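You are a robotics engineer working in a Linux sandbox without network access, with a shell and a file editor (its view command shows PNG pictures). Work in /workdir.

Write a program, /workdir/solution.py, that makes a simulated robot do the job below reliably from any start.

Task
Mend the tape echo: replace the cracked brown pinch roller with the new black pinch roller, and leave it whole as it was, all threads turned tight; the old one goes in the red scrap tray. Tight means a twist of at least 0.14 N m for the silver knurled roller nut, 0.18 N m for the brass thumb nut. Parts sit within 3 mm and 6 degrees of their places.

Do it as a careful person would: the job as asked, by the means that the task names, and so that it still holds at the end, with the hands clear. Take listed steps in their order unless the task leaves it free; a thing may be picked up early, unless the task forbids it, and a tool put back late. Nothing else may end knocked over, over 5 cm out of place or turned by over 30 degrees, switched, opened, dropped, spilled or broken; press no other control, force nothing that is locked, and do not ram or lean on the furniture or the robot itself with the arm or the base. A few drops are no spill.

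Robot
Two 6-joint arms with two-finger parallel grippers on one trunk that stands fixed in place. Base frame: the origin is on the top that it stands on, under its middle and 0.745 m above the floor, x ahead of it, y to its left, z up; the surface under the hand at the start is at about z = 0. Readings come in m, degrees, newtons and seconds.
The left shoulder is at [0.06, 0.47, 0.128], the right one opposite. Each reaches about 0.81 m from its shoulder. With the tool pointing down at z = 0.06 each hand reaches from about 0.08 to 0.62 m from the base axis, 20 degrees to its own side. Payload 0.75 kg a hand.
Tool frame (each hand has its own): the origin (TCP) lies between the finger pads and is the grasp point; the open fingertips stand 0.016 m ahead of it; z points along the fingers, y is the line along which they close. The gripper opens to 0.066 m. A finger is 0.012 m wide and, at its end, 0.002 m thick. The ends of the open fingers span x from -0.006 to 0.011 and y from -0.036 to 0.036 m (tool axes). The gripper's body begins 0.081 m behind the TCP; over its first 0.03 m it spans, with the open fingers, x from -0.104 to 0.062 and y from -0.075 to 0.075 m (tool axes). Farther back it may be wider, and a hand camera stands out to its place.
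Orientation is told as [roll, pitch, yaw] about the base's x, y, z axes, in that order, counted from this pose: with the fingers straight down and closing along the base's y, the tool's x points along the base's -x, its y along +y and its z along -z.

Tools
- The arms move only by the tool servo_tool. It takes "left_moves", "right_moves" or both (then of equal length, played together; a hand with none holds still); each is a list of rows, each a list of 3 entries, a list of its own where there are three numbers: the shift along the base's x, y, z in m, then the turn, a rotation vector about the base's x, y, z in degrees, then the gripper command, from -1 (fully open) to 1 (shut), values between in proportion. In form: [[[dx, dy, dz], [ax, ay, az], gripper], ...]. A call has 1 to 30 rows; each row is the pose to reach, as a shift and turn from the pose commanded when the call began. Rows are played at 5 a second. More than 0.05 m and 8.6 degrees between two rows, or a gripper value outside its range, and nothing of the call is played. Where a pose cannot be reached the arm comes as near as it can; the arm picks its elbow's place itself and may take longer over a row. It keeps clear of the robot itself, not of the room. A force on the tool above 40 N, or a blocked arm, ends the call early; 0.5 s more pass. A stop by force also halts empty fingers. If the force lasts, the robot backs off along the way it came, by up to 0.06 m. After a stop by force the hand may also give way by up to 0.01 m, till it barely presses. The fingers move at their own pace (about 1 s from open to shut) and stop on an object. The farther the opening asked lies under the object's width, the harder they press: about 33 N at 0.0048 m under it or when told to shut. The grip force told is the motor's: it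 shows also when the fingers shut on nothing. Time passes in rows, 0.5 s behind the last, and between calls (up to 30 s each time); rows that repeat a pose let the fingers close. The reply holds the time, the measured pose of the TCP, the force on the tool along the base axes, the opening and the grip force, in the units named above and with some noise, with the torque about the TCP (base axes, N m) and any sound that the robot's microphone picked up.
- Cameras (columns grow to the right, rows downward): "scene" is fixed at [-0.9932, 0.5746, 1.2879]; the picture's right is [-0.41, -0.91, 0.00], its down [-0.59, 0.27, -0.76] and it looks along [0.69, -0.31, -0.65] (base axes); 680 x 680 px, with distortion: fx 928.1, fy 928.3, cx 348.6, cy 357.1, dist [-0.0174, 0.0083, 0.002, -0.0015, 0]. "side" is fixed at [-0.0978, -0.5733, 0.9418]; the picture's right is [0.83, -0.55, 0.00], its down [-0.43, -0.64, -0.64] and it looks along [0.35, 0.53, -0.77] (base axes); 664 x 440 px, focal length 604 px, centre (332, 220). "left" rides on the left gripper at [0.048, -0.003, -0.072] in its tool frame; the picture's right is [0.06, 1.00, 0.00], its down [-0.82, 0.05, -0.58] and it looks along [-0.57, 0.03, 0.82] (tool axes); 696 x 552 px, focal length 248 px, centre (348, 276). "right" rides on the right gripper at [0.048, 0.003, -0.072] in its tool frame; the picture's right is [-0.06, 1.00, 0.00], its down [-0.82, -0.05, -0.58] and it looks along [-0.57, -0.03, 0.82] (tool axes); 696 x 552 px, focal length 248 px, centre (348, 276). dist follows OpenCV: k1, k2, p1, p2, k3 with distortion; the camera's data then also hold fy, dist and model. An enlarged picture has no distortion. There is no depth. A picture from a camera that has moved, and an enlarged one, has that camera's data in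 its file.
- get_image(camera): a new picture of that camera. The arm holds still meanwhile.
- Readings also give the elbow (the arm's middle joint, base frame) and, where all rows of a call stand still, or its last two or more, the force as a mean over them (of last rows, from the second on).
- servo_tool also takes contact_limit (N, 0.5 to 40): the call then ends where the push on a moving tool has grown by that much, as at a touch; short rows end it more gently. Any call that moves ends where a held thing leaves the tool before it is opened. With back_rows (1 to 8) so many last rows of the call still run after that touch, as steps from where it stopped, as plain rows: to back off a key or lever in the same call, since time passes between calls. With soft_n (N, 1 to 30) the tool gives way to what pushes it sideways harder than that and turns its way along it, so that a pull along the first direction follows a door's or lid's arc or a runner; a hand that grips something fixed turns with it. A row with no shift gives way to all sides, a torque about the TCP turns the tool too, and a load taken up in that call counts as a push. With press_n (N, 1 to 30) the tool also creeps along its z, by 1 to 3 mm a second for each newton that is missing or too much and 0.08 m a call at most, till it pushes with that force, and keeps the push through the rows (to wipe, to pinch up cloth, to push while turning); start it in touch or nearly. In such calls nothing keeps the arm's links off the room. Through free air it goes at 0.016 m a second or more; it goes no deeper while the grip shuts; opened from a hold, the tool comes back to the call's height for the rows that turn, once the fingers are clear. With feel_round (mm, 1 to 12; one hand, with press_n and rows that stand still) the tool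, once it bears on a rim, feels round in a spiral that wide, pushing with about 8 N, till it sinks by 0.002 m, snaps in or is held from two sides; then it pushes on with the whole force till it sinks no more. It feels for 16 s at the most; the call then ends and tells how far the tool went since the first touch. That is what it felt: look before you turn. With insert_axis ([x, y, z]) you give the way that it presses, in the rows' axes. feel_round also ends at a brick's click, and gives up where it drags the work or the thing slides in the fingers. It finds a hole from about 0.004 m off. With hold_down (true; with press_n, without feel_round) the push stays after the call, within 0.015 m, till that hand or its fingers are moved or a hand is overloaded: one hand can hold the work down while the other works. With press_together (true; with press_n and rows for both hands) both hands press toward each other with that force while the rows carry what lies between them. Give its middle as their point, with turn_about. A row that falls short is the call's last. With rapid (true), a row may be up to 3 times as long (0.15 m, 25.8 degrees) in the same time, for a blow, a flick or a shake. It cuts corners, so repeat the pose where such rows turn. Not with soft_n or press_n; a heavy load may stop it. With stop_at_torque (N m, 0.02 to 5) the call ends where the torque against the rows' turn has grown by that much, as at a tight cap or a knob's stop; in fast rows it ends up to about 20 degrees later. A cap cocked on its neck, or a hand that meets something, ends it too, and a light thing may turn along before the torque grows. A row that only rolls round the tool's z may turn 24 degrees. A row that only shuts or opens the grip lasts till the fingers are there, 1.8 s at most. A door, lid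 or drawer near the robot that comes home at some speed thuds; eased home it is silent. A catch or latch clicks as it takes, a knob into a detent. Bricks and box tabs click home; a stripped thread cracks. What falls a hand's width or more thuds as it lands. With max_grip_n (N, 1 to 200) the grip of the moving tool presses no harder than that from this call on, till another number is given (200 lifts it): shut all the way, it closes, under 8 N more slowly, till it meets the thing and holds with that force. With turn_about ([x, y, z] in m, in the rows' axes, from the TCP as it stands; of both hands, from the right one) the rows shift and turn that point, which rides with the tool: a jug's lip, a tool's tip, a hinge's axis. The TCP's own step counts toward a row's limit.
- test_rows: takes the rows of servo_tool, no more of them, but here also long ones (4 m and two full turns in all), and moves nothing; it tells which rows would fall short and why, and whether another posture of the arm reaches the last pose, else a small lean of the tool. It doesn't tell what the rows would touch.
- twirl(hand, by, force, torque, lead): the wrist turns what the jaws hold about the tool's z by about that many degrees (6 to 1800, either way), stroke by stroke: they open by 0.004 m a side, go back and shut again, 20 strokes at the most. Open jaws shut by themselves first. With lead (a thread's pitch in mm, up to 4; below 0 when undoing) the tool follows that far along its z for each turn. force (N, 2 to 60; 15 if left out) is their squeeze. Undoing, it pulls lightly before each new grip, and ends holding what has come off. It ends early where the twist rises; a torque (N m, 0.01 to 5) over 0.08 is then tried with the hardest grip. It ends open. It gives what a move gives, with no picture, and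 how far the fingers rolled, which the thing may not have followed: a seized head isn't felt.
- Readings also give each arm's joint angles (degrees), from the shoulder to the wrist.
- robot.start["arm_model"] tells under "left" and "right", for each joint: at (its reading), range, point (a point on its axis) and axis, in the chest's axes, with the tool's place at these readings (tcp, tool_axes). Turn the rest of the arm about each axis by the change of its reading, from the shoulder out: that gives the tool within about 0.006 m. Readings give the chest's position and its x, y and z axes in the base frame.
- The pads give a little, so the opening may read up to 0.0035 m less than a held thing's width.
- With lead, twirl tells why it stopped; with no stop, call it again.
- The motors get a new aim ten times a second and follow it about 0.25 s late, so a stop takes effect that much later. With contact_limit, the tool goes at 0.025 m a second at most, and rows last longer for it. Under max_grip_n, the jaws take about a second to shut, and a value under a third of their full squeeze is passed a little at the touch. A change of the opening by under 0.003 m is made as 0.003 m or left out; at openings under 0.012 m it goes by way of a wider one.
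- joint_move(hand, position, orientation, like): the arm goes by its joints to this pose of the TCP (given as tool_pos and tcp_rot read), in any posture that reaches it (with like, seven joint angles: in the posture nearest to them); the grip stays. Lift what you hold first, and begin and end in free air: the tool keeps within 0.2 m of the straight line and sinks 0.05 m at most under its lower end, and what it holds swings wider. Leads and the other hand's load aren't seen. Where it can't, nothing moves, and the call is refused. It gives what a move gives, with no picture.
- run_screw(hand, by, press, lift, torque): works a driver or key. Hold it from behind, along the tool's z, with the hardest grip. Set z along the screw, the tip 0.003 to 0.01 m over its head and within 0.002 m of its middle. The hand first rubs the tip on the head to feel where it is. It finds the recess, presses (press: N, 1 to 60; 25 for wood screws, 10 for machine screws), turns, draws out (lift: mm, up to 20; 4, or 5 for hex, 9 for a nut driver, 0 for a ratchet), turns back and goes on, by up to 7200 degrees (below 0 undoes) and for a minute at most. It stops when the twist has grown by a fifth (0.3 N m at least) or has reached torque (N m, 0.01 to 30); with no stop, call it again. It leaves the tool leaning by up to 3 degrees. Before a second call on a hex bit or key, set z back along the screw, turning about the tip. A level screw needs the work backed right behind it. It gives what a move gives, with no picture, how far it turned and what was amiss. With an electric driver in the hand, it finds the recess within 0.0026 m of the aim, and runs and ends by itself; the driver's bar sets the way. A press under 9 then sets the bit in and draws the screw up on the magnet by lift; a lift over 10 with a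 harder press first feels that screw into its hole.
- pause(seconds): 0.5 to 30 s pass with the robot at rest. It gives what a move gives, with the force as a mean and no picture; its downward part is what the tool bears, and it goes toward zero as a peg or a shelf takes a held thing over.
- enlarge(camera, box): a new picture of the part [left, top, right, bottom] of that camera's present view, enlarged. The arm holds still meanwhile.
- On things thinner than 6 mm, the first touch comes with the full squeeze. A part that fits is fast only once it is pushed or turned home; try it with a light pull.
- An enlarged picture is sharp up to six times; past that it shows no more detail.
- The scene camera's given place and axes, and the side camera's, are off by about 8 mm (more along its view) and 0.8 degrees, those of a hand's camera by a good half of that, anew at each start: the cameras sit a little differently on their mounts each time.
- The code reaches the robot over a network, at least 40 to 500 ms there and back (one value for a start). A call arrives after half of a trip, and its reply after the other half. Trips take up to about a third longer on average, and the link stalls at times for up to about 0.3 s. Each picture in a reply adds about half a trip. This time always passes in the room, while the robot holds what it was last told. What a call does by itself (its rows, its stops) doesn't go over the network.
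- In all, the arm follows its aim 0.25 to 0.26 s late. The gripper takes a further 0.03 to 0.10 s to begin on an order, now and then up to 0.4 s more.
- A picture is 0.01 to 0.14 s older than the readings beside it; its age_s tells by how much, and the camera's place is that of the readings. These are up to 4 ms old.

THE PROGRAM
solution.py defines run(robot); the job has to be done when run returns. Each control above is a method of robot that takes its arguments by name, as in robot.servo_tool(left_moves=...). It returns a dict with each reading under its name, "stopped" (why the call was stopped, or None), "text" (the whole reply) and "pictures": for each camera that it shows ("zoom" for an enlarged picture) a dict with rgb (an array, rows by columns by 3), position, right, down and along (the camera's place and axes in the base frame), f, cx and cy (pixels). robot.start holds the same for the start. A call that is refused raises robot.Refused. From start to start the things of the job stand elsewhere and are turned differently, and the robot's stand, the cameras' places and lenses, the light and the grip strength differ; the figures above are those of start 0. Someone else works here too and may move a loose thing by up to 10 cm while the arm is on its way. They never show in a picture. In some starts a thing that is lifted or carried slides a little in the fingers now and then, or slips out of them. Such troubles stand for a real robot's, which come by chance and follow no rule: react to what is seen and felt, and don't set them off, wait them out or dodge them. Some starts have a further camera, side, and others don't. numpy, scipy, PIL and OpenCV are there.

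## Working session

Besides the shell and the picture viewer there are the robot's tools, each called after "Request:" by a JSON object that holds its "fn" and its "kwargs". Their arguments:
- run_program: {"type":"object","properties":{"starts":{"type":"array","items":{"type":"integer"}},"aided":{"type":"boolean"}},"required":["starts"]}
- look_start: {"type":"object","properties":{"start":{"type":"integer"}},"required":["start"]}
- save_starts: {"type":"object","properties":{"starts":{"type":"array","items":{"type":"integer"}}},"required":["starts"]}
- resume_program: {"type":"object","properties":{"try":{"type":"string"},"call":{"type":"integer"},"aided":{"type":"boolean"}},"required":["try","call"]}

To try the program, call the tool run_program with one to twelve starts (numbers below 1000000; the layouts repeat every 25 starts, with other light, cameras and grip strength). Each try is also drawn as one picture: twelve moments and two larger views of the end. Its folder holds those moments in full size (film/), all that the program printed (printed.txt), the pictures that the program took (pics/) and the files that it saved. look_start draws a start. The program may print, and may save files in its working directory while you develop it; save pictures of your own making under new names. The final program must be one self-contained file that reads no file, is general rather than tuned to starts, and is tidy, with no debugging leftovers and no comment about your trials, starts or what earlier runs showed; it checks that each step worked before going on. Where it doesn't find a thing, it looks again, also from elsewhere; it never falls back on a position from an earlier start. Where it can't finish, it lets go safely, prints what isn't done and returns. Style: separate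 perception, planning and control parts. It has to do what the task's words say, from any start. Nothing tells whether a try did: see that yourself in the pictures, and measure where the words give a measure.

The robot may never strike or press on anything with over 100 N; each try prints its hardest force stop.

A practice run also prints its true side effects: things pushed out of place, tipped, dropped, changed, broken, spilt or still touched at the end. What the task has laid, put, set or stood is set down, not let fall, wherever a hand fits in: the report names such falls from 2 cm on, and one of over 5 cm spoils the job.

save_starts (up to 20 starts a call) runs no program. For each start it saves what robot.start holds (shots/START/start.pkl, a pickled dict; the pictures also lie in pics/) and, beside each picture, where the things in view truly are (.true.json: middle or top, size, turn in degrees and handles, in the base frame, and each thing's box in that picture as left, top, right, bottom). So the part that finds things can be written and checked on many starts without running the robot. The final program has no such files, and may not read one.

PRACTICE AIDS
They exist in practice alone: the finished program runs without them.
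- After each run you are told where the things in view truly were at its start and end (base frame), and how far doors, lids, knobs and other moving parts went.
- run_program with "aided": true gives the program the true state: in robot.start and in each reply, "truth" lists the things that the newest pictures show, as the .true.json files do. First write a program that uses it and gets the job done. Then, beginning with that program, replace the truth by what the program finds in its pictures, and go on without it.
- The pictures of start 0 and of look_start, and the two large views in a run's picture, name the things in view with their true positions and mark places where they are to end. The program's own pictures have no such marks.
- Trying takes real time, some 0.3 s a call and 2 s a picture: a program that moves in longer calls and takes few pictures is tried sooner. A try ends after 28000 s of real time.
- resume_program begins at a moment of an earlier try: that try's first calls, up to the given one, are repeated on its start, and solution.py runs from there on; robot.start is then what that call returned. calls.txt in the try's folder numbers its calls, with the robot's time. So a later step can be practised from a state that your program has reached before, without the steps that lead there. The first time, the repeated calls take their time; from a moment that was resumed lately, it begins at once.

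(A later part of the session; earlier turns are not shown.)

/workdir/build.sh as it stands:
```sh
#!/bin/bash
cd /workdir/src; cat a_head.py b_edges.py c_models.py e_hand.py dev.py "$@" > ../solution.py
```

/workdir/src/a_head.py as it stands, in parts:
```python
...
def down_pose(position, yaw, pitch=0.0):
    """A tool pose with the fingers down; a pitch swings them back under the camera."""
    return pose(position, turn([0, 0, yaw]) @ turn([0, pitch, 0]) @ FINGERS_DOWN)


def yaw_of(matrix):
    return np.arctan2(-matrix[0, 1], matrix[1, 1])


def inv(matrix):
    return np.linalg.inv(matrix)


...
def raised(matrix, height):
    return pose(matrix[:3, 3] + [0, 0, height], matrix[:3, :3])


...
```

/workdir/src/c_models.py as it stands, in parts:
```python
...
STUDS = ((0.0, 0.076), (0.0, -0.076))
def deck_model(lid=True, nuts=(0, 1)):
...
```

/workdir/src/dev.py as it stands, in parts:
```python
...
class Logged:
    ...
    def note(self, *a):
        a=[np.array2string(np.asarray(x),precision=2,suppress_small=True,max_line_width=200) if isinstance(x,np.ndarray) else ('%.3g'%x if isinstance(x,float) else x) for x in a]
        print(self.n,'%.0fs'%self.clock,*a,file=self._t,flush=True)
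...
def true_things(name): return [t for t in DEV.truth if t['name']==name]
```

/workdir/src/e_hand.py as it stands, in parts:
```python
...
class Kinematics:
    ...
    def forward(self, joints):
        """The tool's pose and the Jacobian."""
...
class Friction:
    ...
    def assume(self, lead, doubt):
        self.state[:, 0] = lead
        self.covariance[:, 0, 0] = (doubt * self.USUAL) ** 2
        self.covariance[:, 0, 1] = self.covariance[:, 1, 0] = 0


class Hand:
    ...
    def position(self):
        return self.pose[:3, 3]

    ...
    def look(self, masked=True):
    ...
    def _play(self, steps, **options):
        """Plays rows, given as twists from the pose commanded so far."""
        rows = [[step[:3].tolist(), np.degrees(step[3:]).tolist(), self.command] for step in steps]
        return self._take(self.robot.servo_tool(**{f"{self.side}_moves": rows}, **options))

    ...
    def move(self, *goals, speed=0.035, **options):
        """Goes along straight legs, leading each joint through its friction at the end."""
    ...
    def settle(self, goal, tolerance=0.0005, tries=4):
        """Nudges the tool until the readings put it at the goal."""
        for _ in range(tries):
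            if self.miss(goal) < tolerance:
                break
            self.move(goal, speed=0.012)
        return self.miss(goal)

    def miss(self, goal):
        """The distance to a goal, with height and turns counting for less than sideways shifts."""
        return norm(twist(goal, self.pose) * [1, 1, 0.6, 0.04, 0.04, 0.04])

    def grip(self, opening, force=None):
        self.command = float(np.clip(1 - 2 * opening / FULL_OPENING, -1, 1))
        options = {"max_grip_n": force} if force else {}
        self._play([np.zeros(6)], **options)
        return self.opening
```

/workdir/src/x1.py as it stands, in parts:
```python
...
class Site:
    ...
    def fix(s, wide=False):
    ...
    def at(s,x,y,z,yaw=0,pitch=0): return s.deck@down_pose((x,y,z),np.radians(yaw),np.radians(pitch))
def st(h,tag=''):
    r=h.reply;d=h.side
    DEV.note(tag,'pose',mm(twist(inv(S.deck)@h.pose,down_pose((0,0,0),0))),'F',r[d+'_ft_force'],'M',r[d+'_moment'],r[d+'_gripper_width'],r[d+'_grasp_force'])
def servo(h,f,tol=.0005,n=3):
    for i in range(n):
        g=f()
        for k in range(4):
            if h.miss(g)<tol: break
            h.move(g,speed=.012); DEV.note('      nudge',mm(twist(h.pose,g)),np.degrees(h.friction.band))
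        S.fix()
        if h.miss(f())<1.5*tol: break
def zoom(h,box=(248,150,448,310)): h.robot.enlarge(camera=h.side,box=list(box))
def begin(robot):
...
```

View /workdir/tmp/m1.png

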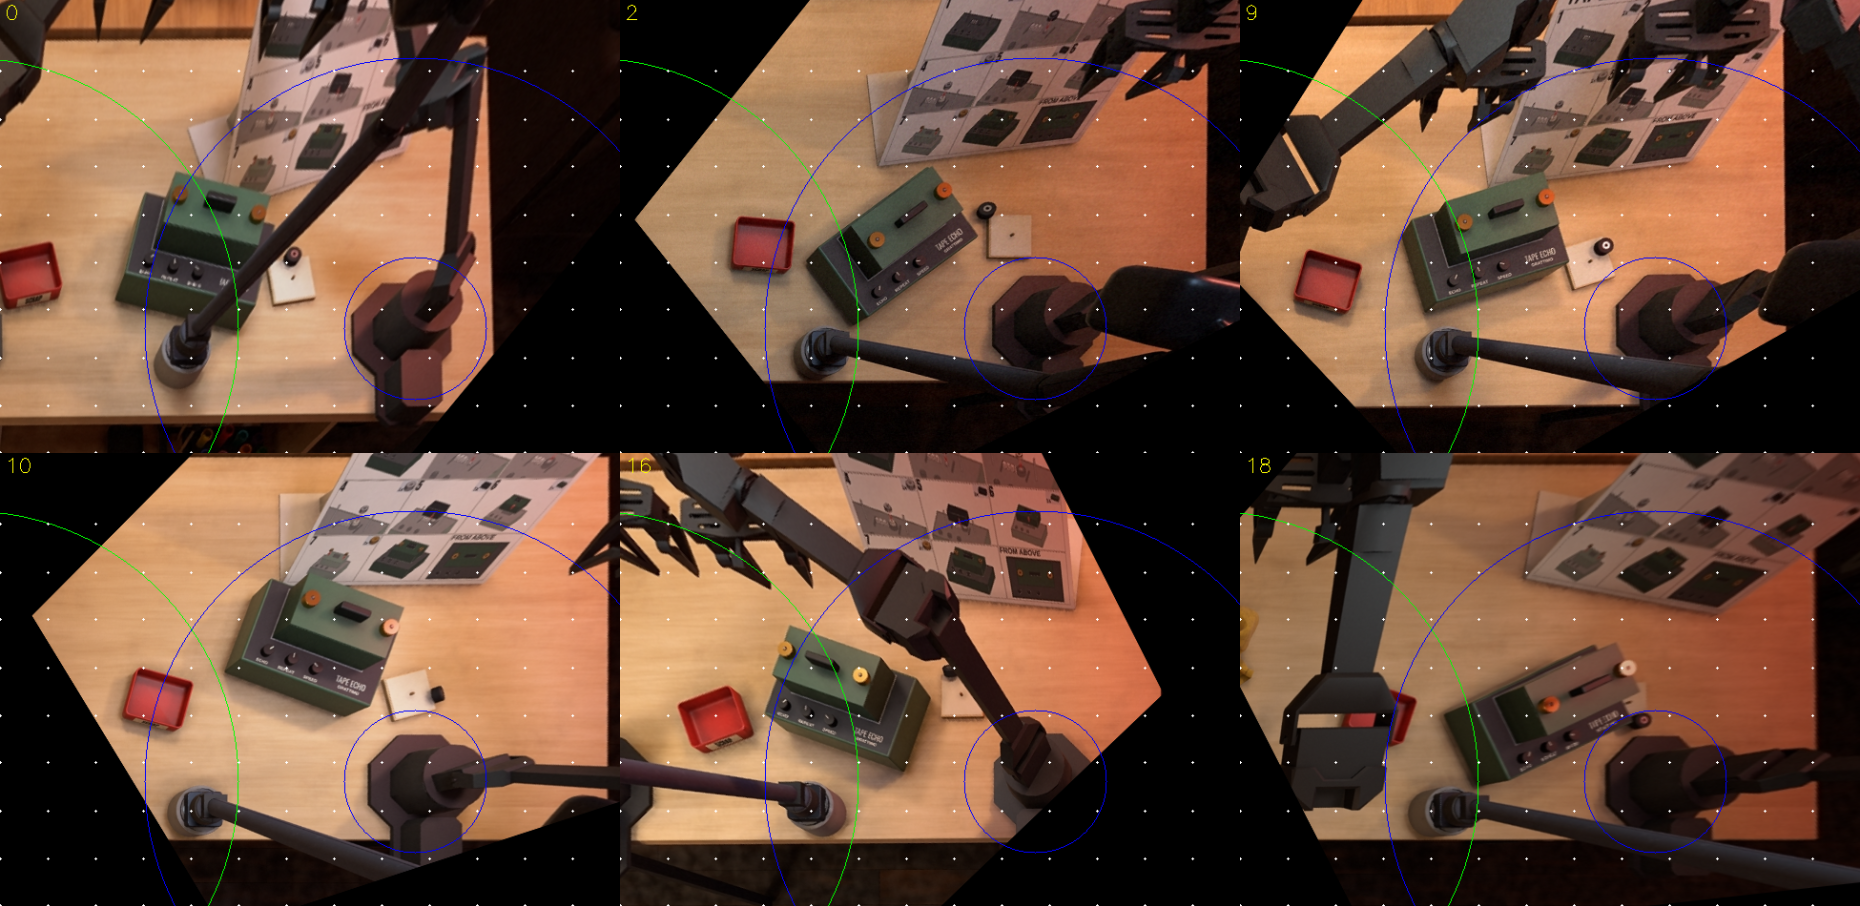

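```bash
cd /workdir/src; cat > x2.py <<'EOF'
def roll(h, to_deg, lift=0.0, first=(), rate=23.5, **opt):
    by = np.radians(to_deg) - h.joints[5]
    jac = h.arm.forward(h.joints + h.friction.lead)[1]
    axis = jac[3:, 5]
    n = int(np.ceil(abs(by)/np.radians(rate)))
    steps = list(first)+[np.r_[0,0,lift*k/n, axis*by*k/n] for k in range(1,n+1)]
    return h._play(steps, **opt)
def nuts(): return [(t['centre'],t['yaw'],t['tilt']) for t in true_things('brass thumb nut')]
def unscrew(h,x,y,z0,width,force=15):
    travel=0
    for k in range(16):
        h.command=1.0; q0=h.joints[5]
        roll(h,-165,first=[np.zeros(6)],max_grip_n=force)
        travel+=abs(h.joints[5]-q0)/2/np.pi*.001
        st(h,'stroke %d travel %.1f'%(k,travel*1000)); DEV.note('      ',nuts())
        if travel>.006:
            z=h.position[2]
            h._play([np.r_[0,0,.008,0,0,0]]*3); rise=h.position[2]-z; st(h,'   pull %.1f'%(rise*1000))
            if rise>.0025: return True
            h._play([np.r_[0,0,-.008,0,0,0]])
        h.command=1-2*(width+.008)/.066
        roll(h,165,first=[np.zeros(6)]); st(h,'   back')
        g=S.deck@down_pose((x,y,z0+travel),yaw_of(inv(S.deck)@h.pose))
        if h.miss(g)>.001: h.settle(g,.0008,2); st(h,'   settled')
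def lower(h,depth,limit=6):
    z=h.position[2]
    r=h._play([np.r_[0,0,-depth*k/8,0,0,0] for k in range(1,9)],contact_limit=limit); h.friction.assume(np.zeros(6),1)
    st(h,'lowered %.1f'%((z-h.position[2])*1000))
def run(robot):
    robot,h=begin(robot)
    yaw0=yaw_of(S.deck)
    for i,(x,y) in enumerate(STUDS):
        h.move(S.at(x,y,.19)); S.fix()
        h.grip(.044)
        h.move(S.at(x,y,.165)); S.fix()
        servo(h,lambda:S.at(x+.001,y,.143),.001,1); st(h,'at nut')
        unscrew(h,x,y,.143,.0274)
        S.model=deck_model(nuts=[1] if i==0 else [])
        h.move(raised(h.pose,.03)); h.look(); zoom(h); DEV.note(nuts())
        roll(h,np.degrees(h.joints[0]-yaw0)); h.move(S.at(x,y,.185)); S.fix(); zoom(h); DEV.note(nuts())
        h.move(S.at(x,y,.20))
        P=(.35,-.36-.07*i)
        h.move(down_pose((*P,.2),0),down_pose((*P,.035),0)); h.look()
        lower(h,.03); DEV.note(nuts())
        h.grip(.044); h.move(raised(h.pose,.025)); h.look(); zoom(h); DEV.note(nuts())
        h.move(down_pose((*P,.2),0))
    h.move(S.at(0,0,.2)); h.grip(.066); S.fix(); zoom(h)
    h.move(S.at(0,0,.17)); S.fix()
    servo(h,lambda:S.at(.002,0,.144),.001,1)
    h.grip(0,30); st(h,'lid gripped'); h.look()
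    for z in (.16,.19,.22,.25):
        h.move(S.at(.002,0,z),speed=.012); st(h); h.look(); DEV.note(true_things('green deck lid'))
    h.move(down_pose((.27,-.62,.25),0),down_pose((.27,-.62,.09),0)); h.look()
    lower(h,.03); DEV.note(true_things('green deck lid'))
    h.grip(.066); h.move(raised(h.pose,.06)); h.look(); h.move(down_pose((.27,-.62,.22),0)); h.look()
    S.model=deck_model(lid=False,nuts=[])
    h.move(S.at(0,0,.24)); S.fix(); h.move(S.at(.02,0,.19)); S.fix(); h.move(S.at(-.05,0,.2,0,-25)); S.fix(); h.move(S.at(0,0,.2,90)); S.fix()
    DEV.note(DEV.truth)
    _pickle.dump((S.deck,S.deck0,S.fixes,h.offsets,h.mount,h.told_mount,h.slack,robot.start['arm_model']),open('state.pkl','wb'))
EOF
cd ..; ./build.sh x1.py x2.py; python3 -c "import solution"
```

```text
(no output)
```

Request:
{"fn": "run_program", "kwargs": {"starts": [6], "aided": true}}

```text
start 6: the program ran to its end; ended at 334 s after 166 calls; force stops 0; side effects: none; picture: runs/006_start6/film.png
truly, at the start (base frame, m): tape echo deck middle [0.205, -0.172, 0.069], turned -67.0 degrees; new black pinch roller middle [0.21, -0.451, 0.015], turned 107.0 degrees; green deck lid middle [0.227, -0.163, 0.109], turned -67.0 degrees; brass thumb nut middle [0.197, -0.093, 0.13], turned -67.0 degrees; brass thumb nut middle [0.257, -0.233, 0.131], turned -67.0 degrees; echo scrap top [0.245, 0.169, 0.004], turned -101.0 degrees; yellow tour t-shirt middle [0.356, 0.486, 0.031], its own corners (two of the hem, then the upper outer ends) [[0.368, 0.454, 0.009], [0.375, 0.48, 0.001], [0.443, 0.544, 0.001], [0.257, 0.459, 0.002]], the middle of its top edge [0.34, 0.53, 0.002], 21% lying open; tape echo leaflet middle [0.539, -0.385, 0.133], turned -93.0 degrees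; spare part board middle [0.244, -0.403, 0.009], turned -92.0 degrees; red scrap tray middle [0.245, 0.169, 0.015], turned -101.0 degrees
truly, at the end (base frame, m): tape echo deck middle [0.21, -0.177, 0.069], turned -66.0 degrees; new black pinch roller middle [0.21, -0.451, 0.015], turned 107.0 degrees; green deck lid middle [0.231, -0.167, 0.109], turned -67.0 degrees; brass thumb nut middle [0.22, -0.115, 0.138], turned 47.0 degrees; brass thumb nut middle [0.262, -0.237, 0.136], turned 84.0 degrees; echo scrap top [0.245, 0.169, 0.004], turned -101.0 degrees; yellow tour t-shirt middle [0.356, 0.486, 0.031], its own corners (two of the hem, then the upper outer ends) [[0.368, 0.454, 0.009], [0.375, 0.48, 0.001], [0.443, 0.544, 0.001], [0.257, 0.459, 0.002]], the middle of its top edge [0.34, 0.53, 0.002], 21% lying open; spare part board middle [0.244, -0.403, 0.009], turned -92.0 degrees; tape echo leaflet middle [0.539, -0.385, 0.133], turned -93.0 degrees; red scrap tray middle [0.245, 0.169, 0.015], turned -101.0 degrees
```

```bash
cd /workdir; grep -v -e nudge -e ' off ' runs/$(ls runs | tail -1)/trace.txt | cut -c1-190 | head -75
```

```text
2 3s mount [-5.46  3.46  2.23  0.    0.09  0.16] 98 1
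3 3s fix [-1.13  0.11 -2.47 -0.17  0.82 -2.59] 268 0.924 0.459
5 6s fix [-0.01  1.7   0.53 -0.16 -0.23 -0.08] 171 0.838 0.357
7 9s fix [-1.57 -0.57  0.22 -0.25  0.42 -0.02] 161 0.904 0.264
10 13s fix [ 0.3  -0.16  0.31 -0.14  0.19  0.  ] 115 0.891 0.209
12 15s fix [ 0.3  -0.21 -0.2   0.03  0.06  0.01] 102 0.911 0.142
12 15s at nut pose [  1.49  75.44 142.01  -0.13  -0.16  -0.37] F [0.8, 1.3, 0.7] M [0.01, 0.05, 0.01] 0.0441 0.1
13 20s stroke 0 travel 0.6 pose [  -0.03   76.4   143.46   -1.44   -1.61 -146.07] F [-1.9, -2.3, -0.2] M [0.2, -0.04, -0.05] 0.0262 12.8
13 20s        [([0.197, -0.093, 0.131], 128.0, 0), ([0.257, -0.233, 0.131], -67.0, 0)]
14 24s    back pose [   0.44   78.04  142.63   -2.1    -0.82 -113.53] F [-0.1, 4.0, 4.2] M [-0.08, 0.02, -0.01] 0.035 0.1
16 27s    settled pose [  -0.44   74.31  142.34   -0.23   -0.24 -114.01] F [-0.6, -0.6, -0.5] M [0.15, -0.08, -0.03] 0.0353 0.1
17 32s stroke 1 travel 1.5 pose [  -1.14   75.58  143.22   -0.44   -1.22 -145.88] F [-0.7, 4.0, 7.3] M [-0.18, -0.03, -0.06] 0.0262 15.7
17 32s        [([0.197, -0.093, 0.132], 93.0, 0), ([0.257, -0.233, 0.131], -67.0, 0)]
18 36s    back pose [  -0.79   77.91  142.52   -0.53    0.27 -114.12] F [0.7, 7.2, 5.4] M [-0.01, -0.02, 0.06] 0.035 0.2
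20 39s    settled pose [  -0.06   72.07  143.64   -0.28   -0.39 -114.61] F [-0.4, -2.3, -2.5] M [0.11, -0.09, -0.03] 0.035 0
21 44s stroke 2 travel 2.4 pose [  -1.07   75.76  145.94   -0.16   -1.26 -146.59] F [-0.7, 2.6, 5.0] M [-0.17, -0.03, -0.04] 0.0262 15.2
21 44s        [([0.197, -0.093, 0.133], 56.0, 0), ([0.257, -0.233, 0.131], -67.0, 0)]
22 48s    back pose [   1.62   75.58  142.5    -0.88   -0.1  -113.62] F [0.4, 4.6, -0.5] M [-0.01, 0.05, 0.02] 0.035 0
24 51s    settled pose [  -0.59   73.15  145.45   -0.09   -0.03 -113.91] F [-1.5, -1.6, -2.4] M [0.09, 0.0, 0.0] 0.035 0.1
25 55s stroke 3 travel 3.3 pose [  -1.29   76.07  147.96    0.27   -1.3  -145.99] F [0.3, 5.0, 4.3] M [-0.11, -0.01, -0.05] 0.0262 12.5
25 55s        [([0.197, -0.093, 0.134], 20.0, 0), ([0.256, -0.233, 0.131], -67.0, 0)]
26 59s    back pose [   0.94   73.91  142.78   -1.31   -0.05 -114.32] F [2.8, 4.7, 0.1] M [-0.04, 0.03, -0.03] 0.0353 0
28 62s    settled pose [  -1.67   74.02  151.51    0.61   -0.01 -114.41] F [-0.3, 0.6, 1.4] M [-0.13, -0.01, 0.06] 0.0353 0
29 66s stroke 4 travel 4.2 pose [  -1.35   75.96  153.01    1.05   -1.1  -145.69] F [-0.1, 2.5, 6.3] M [-0.15, 0.0, -0.01] 0.0262 15.6
29 66s        [([0.197, -0.093, 0.135], -16.0, 0), ([0.256, -0.233, 0.131], -67.0, 0)]
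30 70s    back pose [   0.08   75.03  144.8    -0.92   -0.25 -113.72] F [3.1, 5.2, 0.2] M [-0.09, 0.05, 0.01] 0.036 0
32 74s    settled pose [  -1.61   73.65  154.22    0.81    0.09 -113.81] F [0.8, 1.8, 0.5] M [-0.13, 0.03, -0.02] 0.036 0
33 77s    <servo_tool> STOP stopped in row 8 (right hand): the held thing left the tool; the commanded pose is now the measured one stopped in row 8 (right hand): the held thing left the too
33 77s stroke 5 travel 4.7 pose [ -2.71  72.49 159.2   -0.12   2.56  37.45] F [-0.4, -0.7, 0.2] M [-0.02, 0.0, 0.0] 0 0.1
33 77s        [([0.197, -0.093, 0.135], 82.0, 0), ([0.256, -0.233, 0.131], -67.0, 0)]
34 80s    back pose [  -4.13   72.85  161.36   -5.57   -1.2  -115.57] F [-2.1, -4.3, -1.9] M [0.12, -0.11, -0.01] 0.035 0
36 83s    settled pose [   1.24   74.97  147.58    0.24   -0.05 -116.11] F [0.3, 1.3, -1.6] M [0.13, -0.08, -0.04] 0.035 0.1
37 88s stroke 6 travel 5.6 pose [  -0.66   76.22  148.94   -0.21   -1.02 -146.09] F [-1.2, 1.9, 4.6] M [-0.23, -0.07, -0.04] 0.0262 15.4
37 88s        [([0.197, -0.093, 0.136], 55.0, 0), ([0.256, -0.233, 0.131], -67.0, 0)]
38 92s    back pose [   2.17   74.23  144.98   -1.33    0.2  -114.13] F [3.5, 5.4, 0.5] M [-0.15, 0.06, -0.02] 0.035 0.1
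40 95s    settled pose [  -0.87   75.42  151.41    0.71    0.04 -114.11] F [0.2, 0.8, 0.1] M [-0.07, -0.02, 0.0] 0.035 0.1
41 99s stroke 7 travel 6.5 pose [  -0.84   76.41  152.7     0.98   -1.38 -145.99] F [0.0, 1.9, 5.1] M [-0.2, -0.01, -0.02] 0.0262 12.4
41 99s        [([0.197, -0.093, 0.137], 21.0, 1), ([0.256, -0.233, 0.131], -67.0, 0)]
42 101s    pull 1.9 pose [  -1.39   76.4   154.6     0.83   -1.3  -145.49] F [-0.8, -1.4, -3.1] M [0.12, -0.08, -0.03] 0.0262 12.3
44 106s    back pose [   0.85   76.1   146.71   -0.88   -0.07 -114.22] F [2.6, 4.9, 0.7] M [-0.1, 0.1, -0.02] 0.0353 0.1
46 109s    settled pose [  -1.99   75.1   155.94    1.02    0.22 -114.21] F [0.2, 0.8, 1.8] M [-0.11, 0.08, 0.0] 0.0353 0
47 113s stroke 8 travel 7.4 pose [  -0.03   76.8   155.73    1.46   -1.12 -146.3 ] F [1.8, 3.8, 6.5] M [-0.2, -0.04, -0.02] 0.0262 14.8
47 113s        [([0.197, -0.093, 0.137], -16.0, 1), ([0.256, -0.233, 0.131], -67.0, 0)]
48 115s    pull 1.9 pose [  -0.67   76.3   157.63    1.34   -1.16 -145.5 ] F [0.7, 0.7, -3.7] M [0.25, -0.1, 0.02] 0.0259 14.8
50 120s    back pose [   0.06   76.32  148.6    -1.02   -0.29 -114.12] F [2.7, 5.5, 0.3] M [-0.14, 0.05, 0.0] 0.036 0.2
52 123s    settled pose [  -2.19   74.64  158.05    1.18    0.18 -114.21] F [-0.1, 0.7, 0.1] M [-0.09, 0.06, -0.01] 0.036 0.1
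53 126s    <servo_tool> STOP stopped in row 5 (right hand): the held thing left the tool; the commanded pose is now the measured one stopped in row 5 (right hand): the held thing left the to
53 126s stroke 9 travel 7.6 pose [ -2.58  74.8  162.93   0.98   1.96 -25.2 ] F [-2.3, -3.0, 0.0] M [-0.03, -0.01, 0.03] 0 26
53 126s        [([0.196, -0.093, 0.136], 49.0, 0), ([0.256, -0.233, 0.131], -67.0, 0)]
54 127s    pull 3.4 pose [ -3.57  73.99 166.29   0.54   2.28 -25.19] F [-0.6, -2.1, -2.6] M [0.14, -0.06, 0.0] 0 25.6
57 129s [([0.196, -0.093, 0.136], 49.0, 0), ([0.256, -0.233, 0.131], -67.0, 0)]
60 133s fix [-0.95  0.56 -0.51  0.02 -0.31  0.06] 115 0.943 0.372
61 133s [([0.196, -0.093, 0.136], 49.0, 0), ([0.256, -0.233, 0.131], -67.0, 0)]
65 142s    <servo_tool> STOP stopped in row 8 (right hand): the force on the tool changed by as much as was asked; the commanded pose now lies on the row's line, as far along as the tool got
65 142s lowered 23.5 pose [  35.19 -231.73   18.09    0.88   -1.16  -22.63] F [-0.2, 0.1, 5.0] M [-0.04, 0.07, 0.01] 0 25.7
65 142s [([0.196, -0.093, 0.136], 49.0, 0), ([0.256, -0.233, 0.131], -67.0, 0)]
69 146s [([0.196, -0.093, 0.136], 49.0, 0), ([0.256, -0.233, 0.131], -67.0, 0)]
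72 151s fix [ 2.25 -1.9   1.47  0.98  0.12  0.06] 132 0.898 0.301
75 154s fix [ 0.03  0.05  0.01  0.1   0.12 -0.04] 113 0.911 0.244
77 157s fix [-0.05  0.34  0.38 -0.01 -0.02 -0.03] 108 0.947 0.157
77 157s at nut pose [  1.13 -76.43 143.57   0.14   0.11   0.07] F [-0.1, 0.1, -0.5] M [0.01, -0.03, 0.03] 0.0434 0
78 161s stroke 0 travel 0.5 pose [  -0.14  -75.79  144.7    -2.53   -0.63 -167.25] F [-2.5, -1.8, -0.5] M [-0.04, -0.19, -0.04] 0.0262 12.6
78 161s        [([0.196, -0.093, 0.136], 49.0, 0), ([0.256, -0.233, 0.131], 107.0, 0)]
79 165s    back pose [   1.5   -75.52  143.7    -2.86    0.31 -134.59] F [1.8, 1.1, 0.4] M [-0.03, 0.06, -0.02] 0.0353 0.1
81 168s    settled pose [  -0.38  -77.09  143.73    0.03   -0.11 -135.13] F [-1.4, -1.5, -1.8] M [0.07, -0.07, 0.01] 0.0353 0
82 173s stroke 1 travel 1.4 pose [  -0.52  -75.91  144.86    0.15   -1.33 -166.02] F [-0.1, 0.9, 4.9] M [-0.26, -0.01, -0.01] 0.0262 16
82 173s        [([0.196, -0.093, 0.136], 49.0, 0), ([0.256, -0.233, 0.132], 74.0, 0)]
83 177s    back pose [   0.05  -75.85  142.33   -1.07   -0.1  -134.65] F [3.2, 3.1, 0.6] M [-0.09, 0.13, -0.01] 0.036 0
85 180s    settled pose [  -1.68  -77.08  145.32    0.07   -0.23 -135.03] F [0.4, 0.0, -0.6] M [-0.03, -0.01, 0.02] 0.036 0.1
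86 185s stroke 2 travel 2.4 pose [  -1.9   -76.09  146.43   -0.13   -1.35 -166.23] F [-2.5, -0.8, 8.5] M [-0.25, 0.11, -0.02] 0.0262 15.2
86 185s        [([0.196, -0.093, 0.136], 49.0, 0), ([0.256, -0.233, 0.133], 36.0, 0)]
87 189s    back pose [   0.26  -76.61  142.12   -1.22    0.23 -134.15] F [3.7, 3.9, 0.6] M [-0.08, 0.06, 0.0] 0.0353 0.1
89 192s    settled pose [  -2.51  -75.97  147.42    0.53   -0.07 -134.03] F [0.3, -1.0, -0.8] M [0.01, -0.01, 0.02] 0.0353 0.1
90 196s stroke 3 travel 3.3 pose [  -1.47  -75.84  148.94    0.45   -1.31 -166.22] F [0.5, 1.0, 6.5] M [-0.27, 0.08, -0.05] 0.0262 16.3
90 196s        [([0.196, -0.093, 0.136], 49.0, 0), ([0.256, -0.233, 0.134], 0.0, 0)]
```

```bash
cd /workdir && cat build.sh && wc -l src/* && cat src/a_head.py src/b_edges.py
```

```text
#!/bin/bash
cd /workdir/src; cat a_head.py b_edges.py c_models.py e_hand.py dev.py "$@" > ../solution.py
   74 src/a_head.py
  190 src/b_edges.py
   50 src/c_models.py
   29 src/dev.py
  205 src/e_hand.py
   46 src/x1.py
   59 src/x2.py
  653 total
"""Mend the tape echo: swap its pinch roller and close it up again."""
import cv2
import numpy as np
from scipy.optimize import least_squares
from scipy.spatial.transform import Rotation

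# ======================================================================
# Geometry
# ======================================================================

FINGERS_DOWN = np.diag([-1.0, 1.0, -1.0])


def pose(position=(0, 0, 0), rotation=None):
    matrix = np.eye(4)
    matrix[:3, 3] = position
    if rotation is not None:
        matrix[:3, :3] = rotation
    return matrix


def turn(rotvec):
    return Rotation.from_rotvec(rotvec).as_matrix()


def rotvec(matrix):
    return Rotation.from_matrix(matrix[:3, :3]).as_rotvec()


def flat_pose(position, yaw):
    return pose(position, turn([0, 0, yaw]))


def down_pose(position, yaw, pitch=0.0):
    """A tool pose with the fingers down; a pitch swings them back under the camera."""
    return pose(position, turn([0, 0, yaw]) @ turn([0, pitch, 0]) @ FINGERS_DOWN)


def yaw_of(matrix):
    return np.arctan2(-matrix[0, 1], matrix[1, 1])


def inv(matrix):
    return np.linalg.inv(matrix)


def carry(matrix, points):
    return np.asarray(points, float) @ matrix[:3, :3].T + matrix[:3, 3]


def twist(goal, now):
    """The shift and the rotation vector that take one pose to another."""
    return np.r_[goal[:3, 3] - now[:3, 3], rotvec(goal[:3, :3] @ now[:3, :3].T)]


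def twisted(matrix, step):
    return pose(matrix[:3, 3] + step[:3], turn(step[3:]) @ matrix[:3, :3])


def raised(matrix, height):
    return pose(matrix[:3, 3] + [0, 0, height], matrix[:3, :3])


def at_height(matrix, height):
    return raised(matrix, height - matrix[2, 3])


def norm(vector):
    return float(np.linalg.norm(vector))


def wrap(angle):
    return (angle + np.pi) % (2 * np.pi) - np.pi


# ======================================================================
# Perception: fitting edge models to pictures
# ======================================================================

def line(start, end, step=0.004, trim=0.003):
    """Samples along a straight edge, as rows of point and tangent."""
    start, end = np.array(start, float), np.array(end, float)
    length = norm(end - start)
    tangent = (end - start) / length
    along = np.linspace(trim, length - trim, max(2, int(length / step)))
    return np.hstack([start + along[:, None] * tangent, np.tile(tangent, (len(along), 1))])


def outline(x0, x1, y0, y1, z, step=0.004, trim=0.003):
    corners = [(x0, y0, z), (x1, y0, z), (x1, y1, z), (x0, y1, z)]
    return np.vstack([line(corners[i - 1], corners[i], step, trim) for i in range(4)])


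def ring(centre, radius, count=32):
    angle = np.arange(count) * 2 * np.pi / count
    radial = np.stack([np.cos(angle), np.sin(angle), 0 * angle], 1)
    return np.hstack([centre + radius * radial, np.cross([0, 0, 1.0], radial)])


def blocked(points, eye, boxes):
    """Which points have one of the boxes between them and the eye."""
    ray = eye - points
    ray = np.where(abs(ray) < 1e-9, 1e-9, ray)
    hidden = np.zeros(len(points), bool)
    for low, high in boxes:
        a, b = (np.array(low) - points) / ray, (np.array(high) - points) / ray
        enter, leave = np.minimum(a, b).max(1), np.maximum(a, b).min(1)
        hidden |= (enter < leave) & (leave > 0.004) & (enter < 1)
    return hidden


class Picture:
    """A picture, its camera, and a mask of the pixels that show the room."""

    def __init__(self, data):
        self.rgb = np.asarray(data["rgb"])
        self.image = cv2.GaussianBlur(self.rgb.astype(np.float32), (0, 0), 0.7)
        self.f = float(data["f"])
        self.centre = np.array([data["cx"], data["cy"]]) - 0.5
        self.distortion = np.array(data.get("dist", np.zeros(5)), float)
        u, _, v = np.linalg.svd(np.array([data["right"], data["down"], data["along"]]).T)
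        self.told = pose(data["position"], u @ v)
        self.camera = self.told
        self.clear = np.zeros(self.rgb.shape[:2], np.uint8)
        self.clear[4:-4, 4:-4] = 1

    def pixels(self, seen):
        """Pixels of points given in the camera's frame."""
        flat = seen[..., :2] / np.maximum(seen[..., 2:], 1e-3)
        if self.distortion.any():
            k1, k2, p1, p2, k3 = self.distortion
            x, y = flat[..., 0], flat[..., 1]
            r2 = np.minimum(x * x + y * y, 1.0)
            gain = 1 + r2 * (k1 + r2 * (k2 + r2 * k3))
            flat = np.stack([x * gain + 2 * p1 * x * y + p2 * (r2 + 2 * x * x),
                             y * gain + 2 * p2 * x * y + p1 * (r2 + 2 * y * y)], -1)
        return flat * self.f + self.centre

    def project(self, points):
        return self.pixels(carry(inv(self.camera), points))

    def on_plane(self, pixel, height):
        ray = self.camera[:3, :3] @ np.r_[(np.asarray(pixel) - self.centre) / self.f, 1]
        return self.camera[:3, 3] + ray * (height - self.camera[2, 3]) / ray[2]

    def shows(self, pixels):
        index = np.round(pixels).astype(int)
        rows, columns = self.clear.shape
        return self.clear[index[..., 1].clip(0, rows - 1), index[..., 0].clip(0, columns - 1)] > 0

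    def cover(self, points, margin=4):
        """Masks the convex hull of points given in the camera's frame."""
        hull = cv2.convexHull(self.pixels(points).clip(-5000, 5000).astype(np.int32))
        cv2.fillConvexPoly(self.clear, hull, 0)
        cv2.polylines(self.clear, [hull], True, 0, 2 * margin)

    def sample(self, image, pixels):
        pixels = pixels.astype(np.float32)
        return cv2.remap(image, pixels[..., 0], pixels[..., 1], cv2.INTER_LINEAR)

    def edge_field(self, blur):
        """Edge strength by direction (doubled angle), evened out between strong and faint edges."""
        image = cv2.GaussianBlur(self.image, (0, 0), 0.7)
        gx, gy = cv2.Sobel(image, -1, 1, 0) / 8, cv2.Sobel(image, -1, 0, 1) / 8
        xx, xy, yy = (gx * gx).sum(2), (gx * gy).sum(2), (gy * gy).sum(2)
        weight = self.clear / (xx + yy + 9)
        return cv2.GaussianBlur(np.dstack([(xx - yy) * weight, 2 * xy * weight]), (0, 0), blur) * blur

    def edges_near(self, pixels, normals, reach):
        """The offset along each normal to the best edge within reach, and that edge's contrast."""
        steps = np.arange(-reach - 1, reach + 1.01, 0.5)
        sideways = normals[:, ::-1] * [-1, 1]
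        profile = sum(self.sample(self.image, (pixels + k * sideways)[:, None] + steps[:, None] * normals[:, None])
                      for k in (-1.2, 0, 1.2)) / 3
        slope = np.linalg.norm(profile[:, 2:] - profile[:, :-2], axis=2)
        before, here, after, steps = slope[:, :-2], slope[:, 1:-1], slope[:, 2:], steps[2:-2]
        merit = ((here > before) & (here >= after)) * np.sqrt(here) * np.exp(-0.5 * (steps / reach) ** 2)
        best = (np.arange(len(pixels)), merit.argmax(1))
        bend = np.minimum(before[best] - 2 * here[best] + after[best], -1e-6)
        fraction = np.clip(0.5 * (before[best] - after[best]) / bend, -1, 1)
        return steps[best[1]] + 0.5 * fraction, np.where(merit[best] > 0, here[best], 0)


class Fit:
    """Fits a model's pose in the camera's frame to the edges of a picture.

    model(eye) gives the edge samples that can be seen from a point of the model's frame.
    spread is the uncertainty of the guess: shifts along and turns about the model's axes,
    the turns taken about the pivot.
    """

    def __init__(self, picture, model, guess, spread, pivot=(0, 0, 0)):
        self.picture, self.model, self.guess = picture, model, guess
        self.spread, self.pivot = np.array(spread, float), np.array(pivot, float)
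        self.state = np.zeros(6)
        self.matched, self.share, self.covariance = 0, 0.0, np.diag(self.spread ** 2)

    @property
    def pose(self):
        rotation = turn(self.state[3:])
        return self.guess @ pose(self.pivot + self.state[:3] - rotation @ self.pivot, rotation)

    def _pixels(self, points, states):
        rotations = Rotation.from_rotvec(states[:, 3:]).as_matrix()
        moved = (points - self.pivot) @ rotations.transpose(0, 2, 1) + self.pivot + states[:, None, :3]
        return self.picture.pixels(carry(self.guess, moved))

    def _samples(self):
        placed = self.pose
        edges = self.model(inv(placed)[:3, 3])
        seen = carry(placed, edges[:, :3])
        pixels = self.picture.pixels(seen)
        tangents = self.picture.pixels(carry(placed, edges[:, :3] + 1e-4 * edges[:, 3:])) - pixels
        tangents /= np.linalg.norm(tangents, axis=1)[:, None] + 1e-12
        keep = (seen[:, 2] > 0.02) & self.picture.shows(pixels)
        return edges[keep, :3], pixels[keep], tangents[keep, ::-1] * [1, -1]

    def search(self, blurs=(4, 4, 3, 3, 2, 2, 1.4, 1.4, 1, 1), crowd=600):
        """Looks for the best pose all over the spread, by evolving a crowd of poses."""
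        points, _, normals = self._samples()
        if len(points) < 8:
            return self
        facing = np.stack([normals[:, 0] ** 2 - normals[:, 1] ** 2, 2 * normals[:, 0] * normals[:, 1]], 1)
        random = np.random.default_rng(0)
        states = random.normal(size=(4 * crowd, 6)) * self.spread
        fields = {blur: self.picture.edge_field(blur) for blur in set(blurs)}
        for blur in blurs:
            merit = (self.picture.sample(fields[blur], self._pixels(points, states)) * facing).sum(2)
            merit = merit.clip(0).mean(1) - 0.003 * ((states / self.spread) ** 2).sum(1)
            best = states[np.argsort(-merit)[:crowd // 8]]
            a, b, c = best[random.integers(len(best), size=(3, crowd))]
            states = np.vstack([best, a + 0.5 * (b - c) + 0.02 * self.spread * random.normal(size=(crowd, 6))])
        self.state = best[0]
        return self

    def refine(self, reaches=(4, 3, 2)):
        """Snaps the model onto the nearest edges and counts the samples that found one."""
        prior = np.diag(self.spread ** -2.0)
        for reach in reaches:
            points, pixels, normals = self._samples()
            expected = len(points)
            if expected < 8:
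                self.matched, self.share = 0, 0.0
                return self
            offsets, contrast = self.picture.edges_near(pixels, normals, reach)
            keep = contrast > 2.5
            points, normals, found = points[keep], normals[keep], (pixels + offsets[:, None] * normals)[keep]
            for step in range(6):
                probes = self.state + np.vstack([np.zeros(6), 1e-6 * np.eye(6)])
                misses = ((self._pixels(points, probes) - found) * normals).sum(2)
                miss, slope = misses[0], (misses[1:] - misses[0]).T / 1e-6
                weight = (1 + (miss / max(0.7, 0.6 * reach * 0.7 ** step)) ** 2) ** -2 * 2
                information = slope.T @ (slope * weight[:, None]) + prior
                self.state = self.state - np.linalg.solve(information, slope.T @ (weight * miss) + prior @ self.state)
        self.matched = int((abs(miss) < 1.0).sum())
        self.share = self.matched / expected
        self.covariance = inv(information)
        return self

    @property
    def doubt(self):
        """How uncertain the pivot's place is after the fit."""
        return float(np.sqrt(np.trace(self.covariance[:3, :3])))
```

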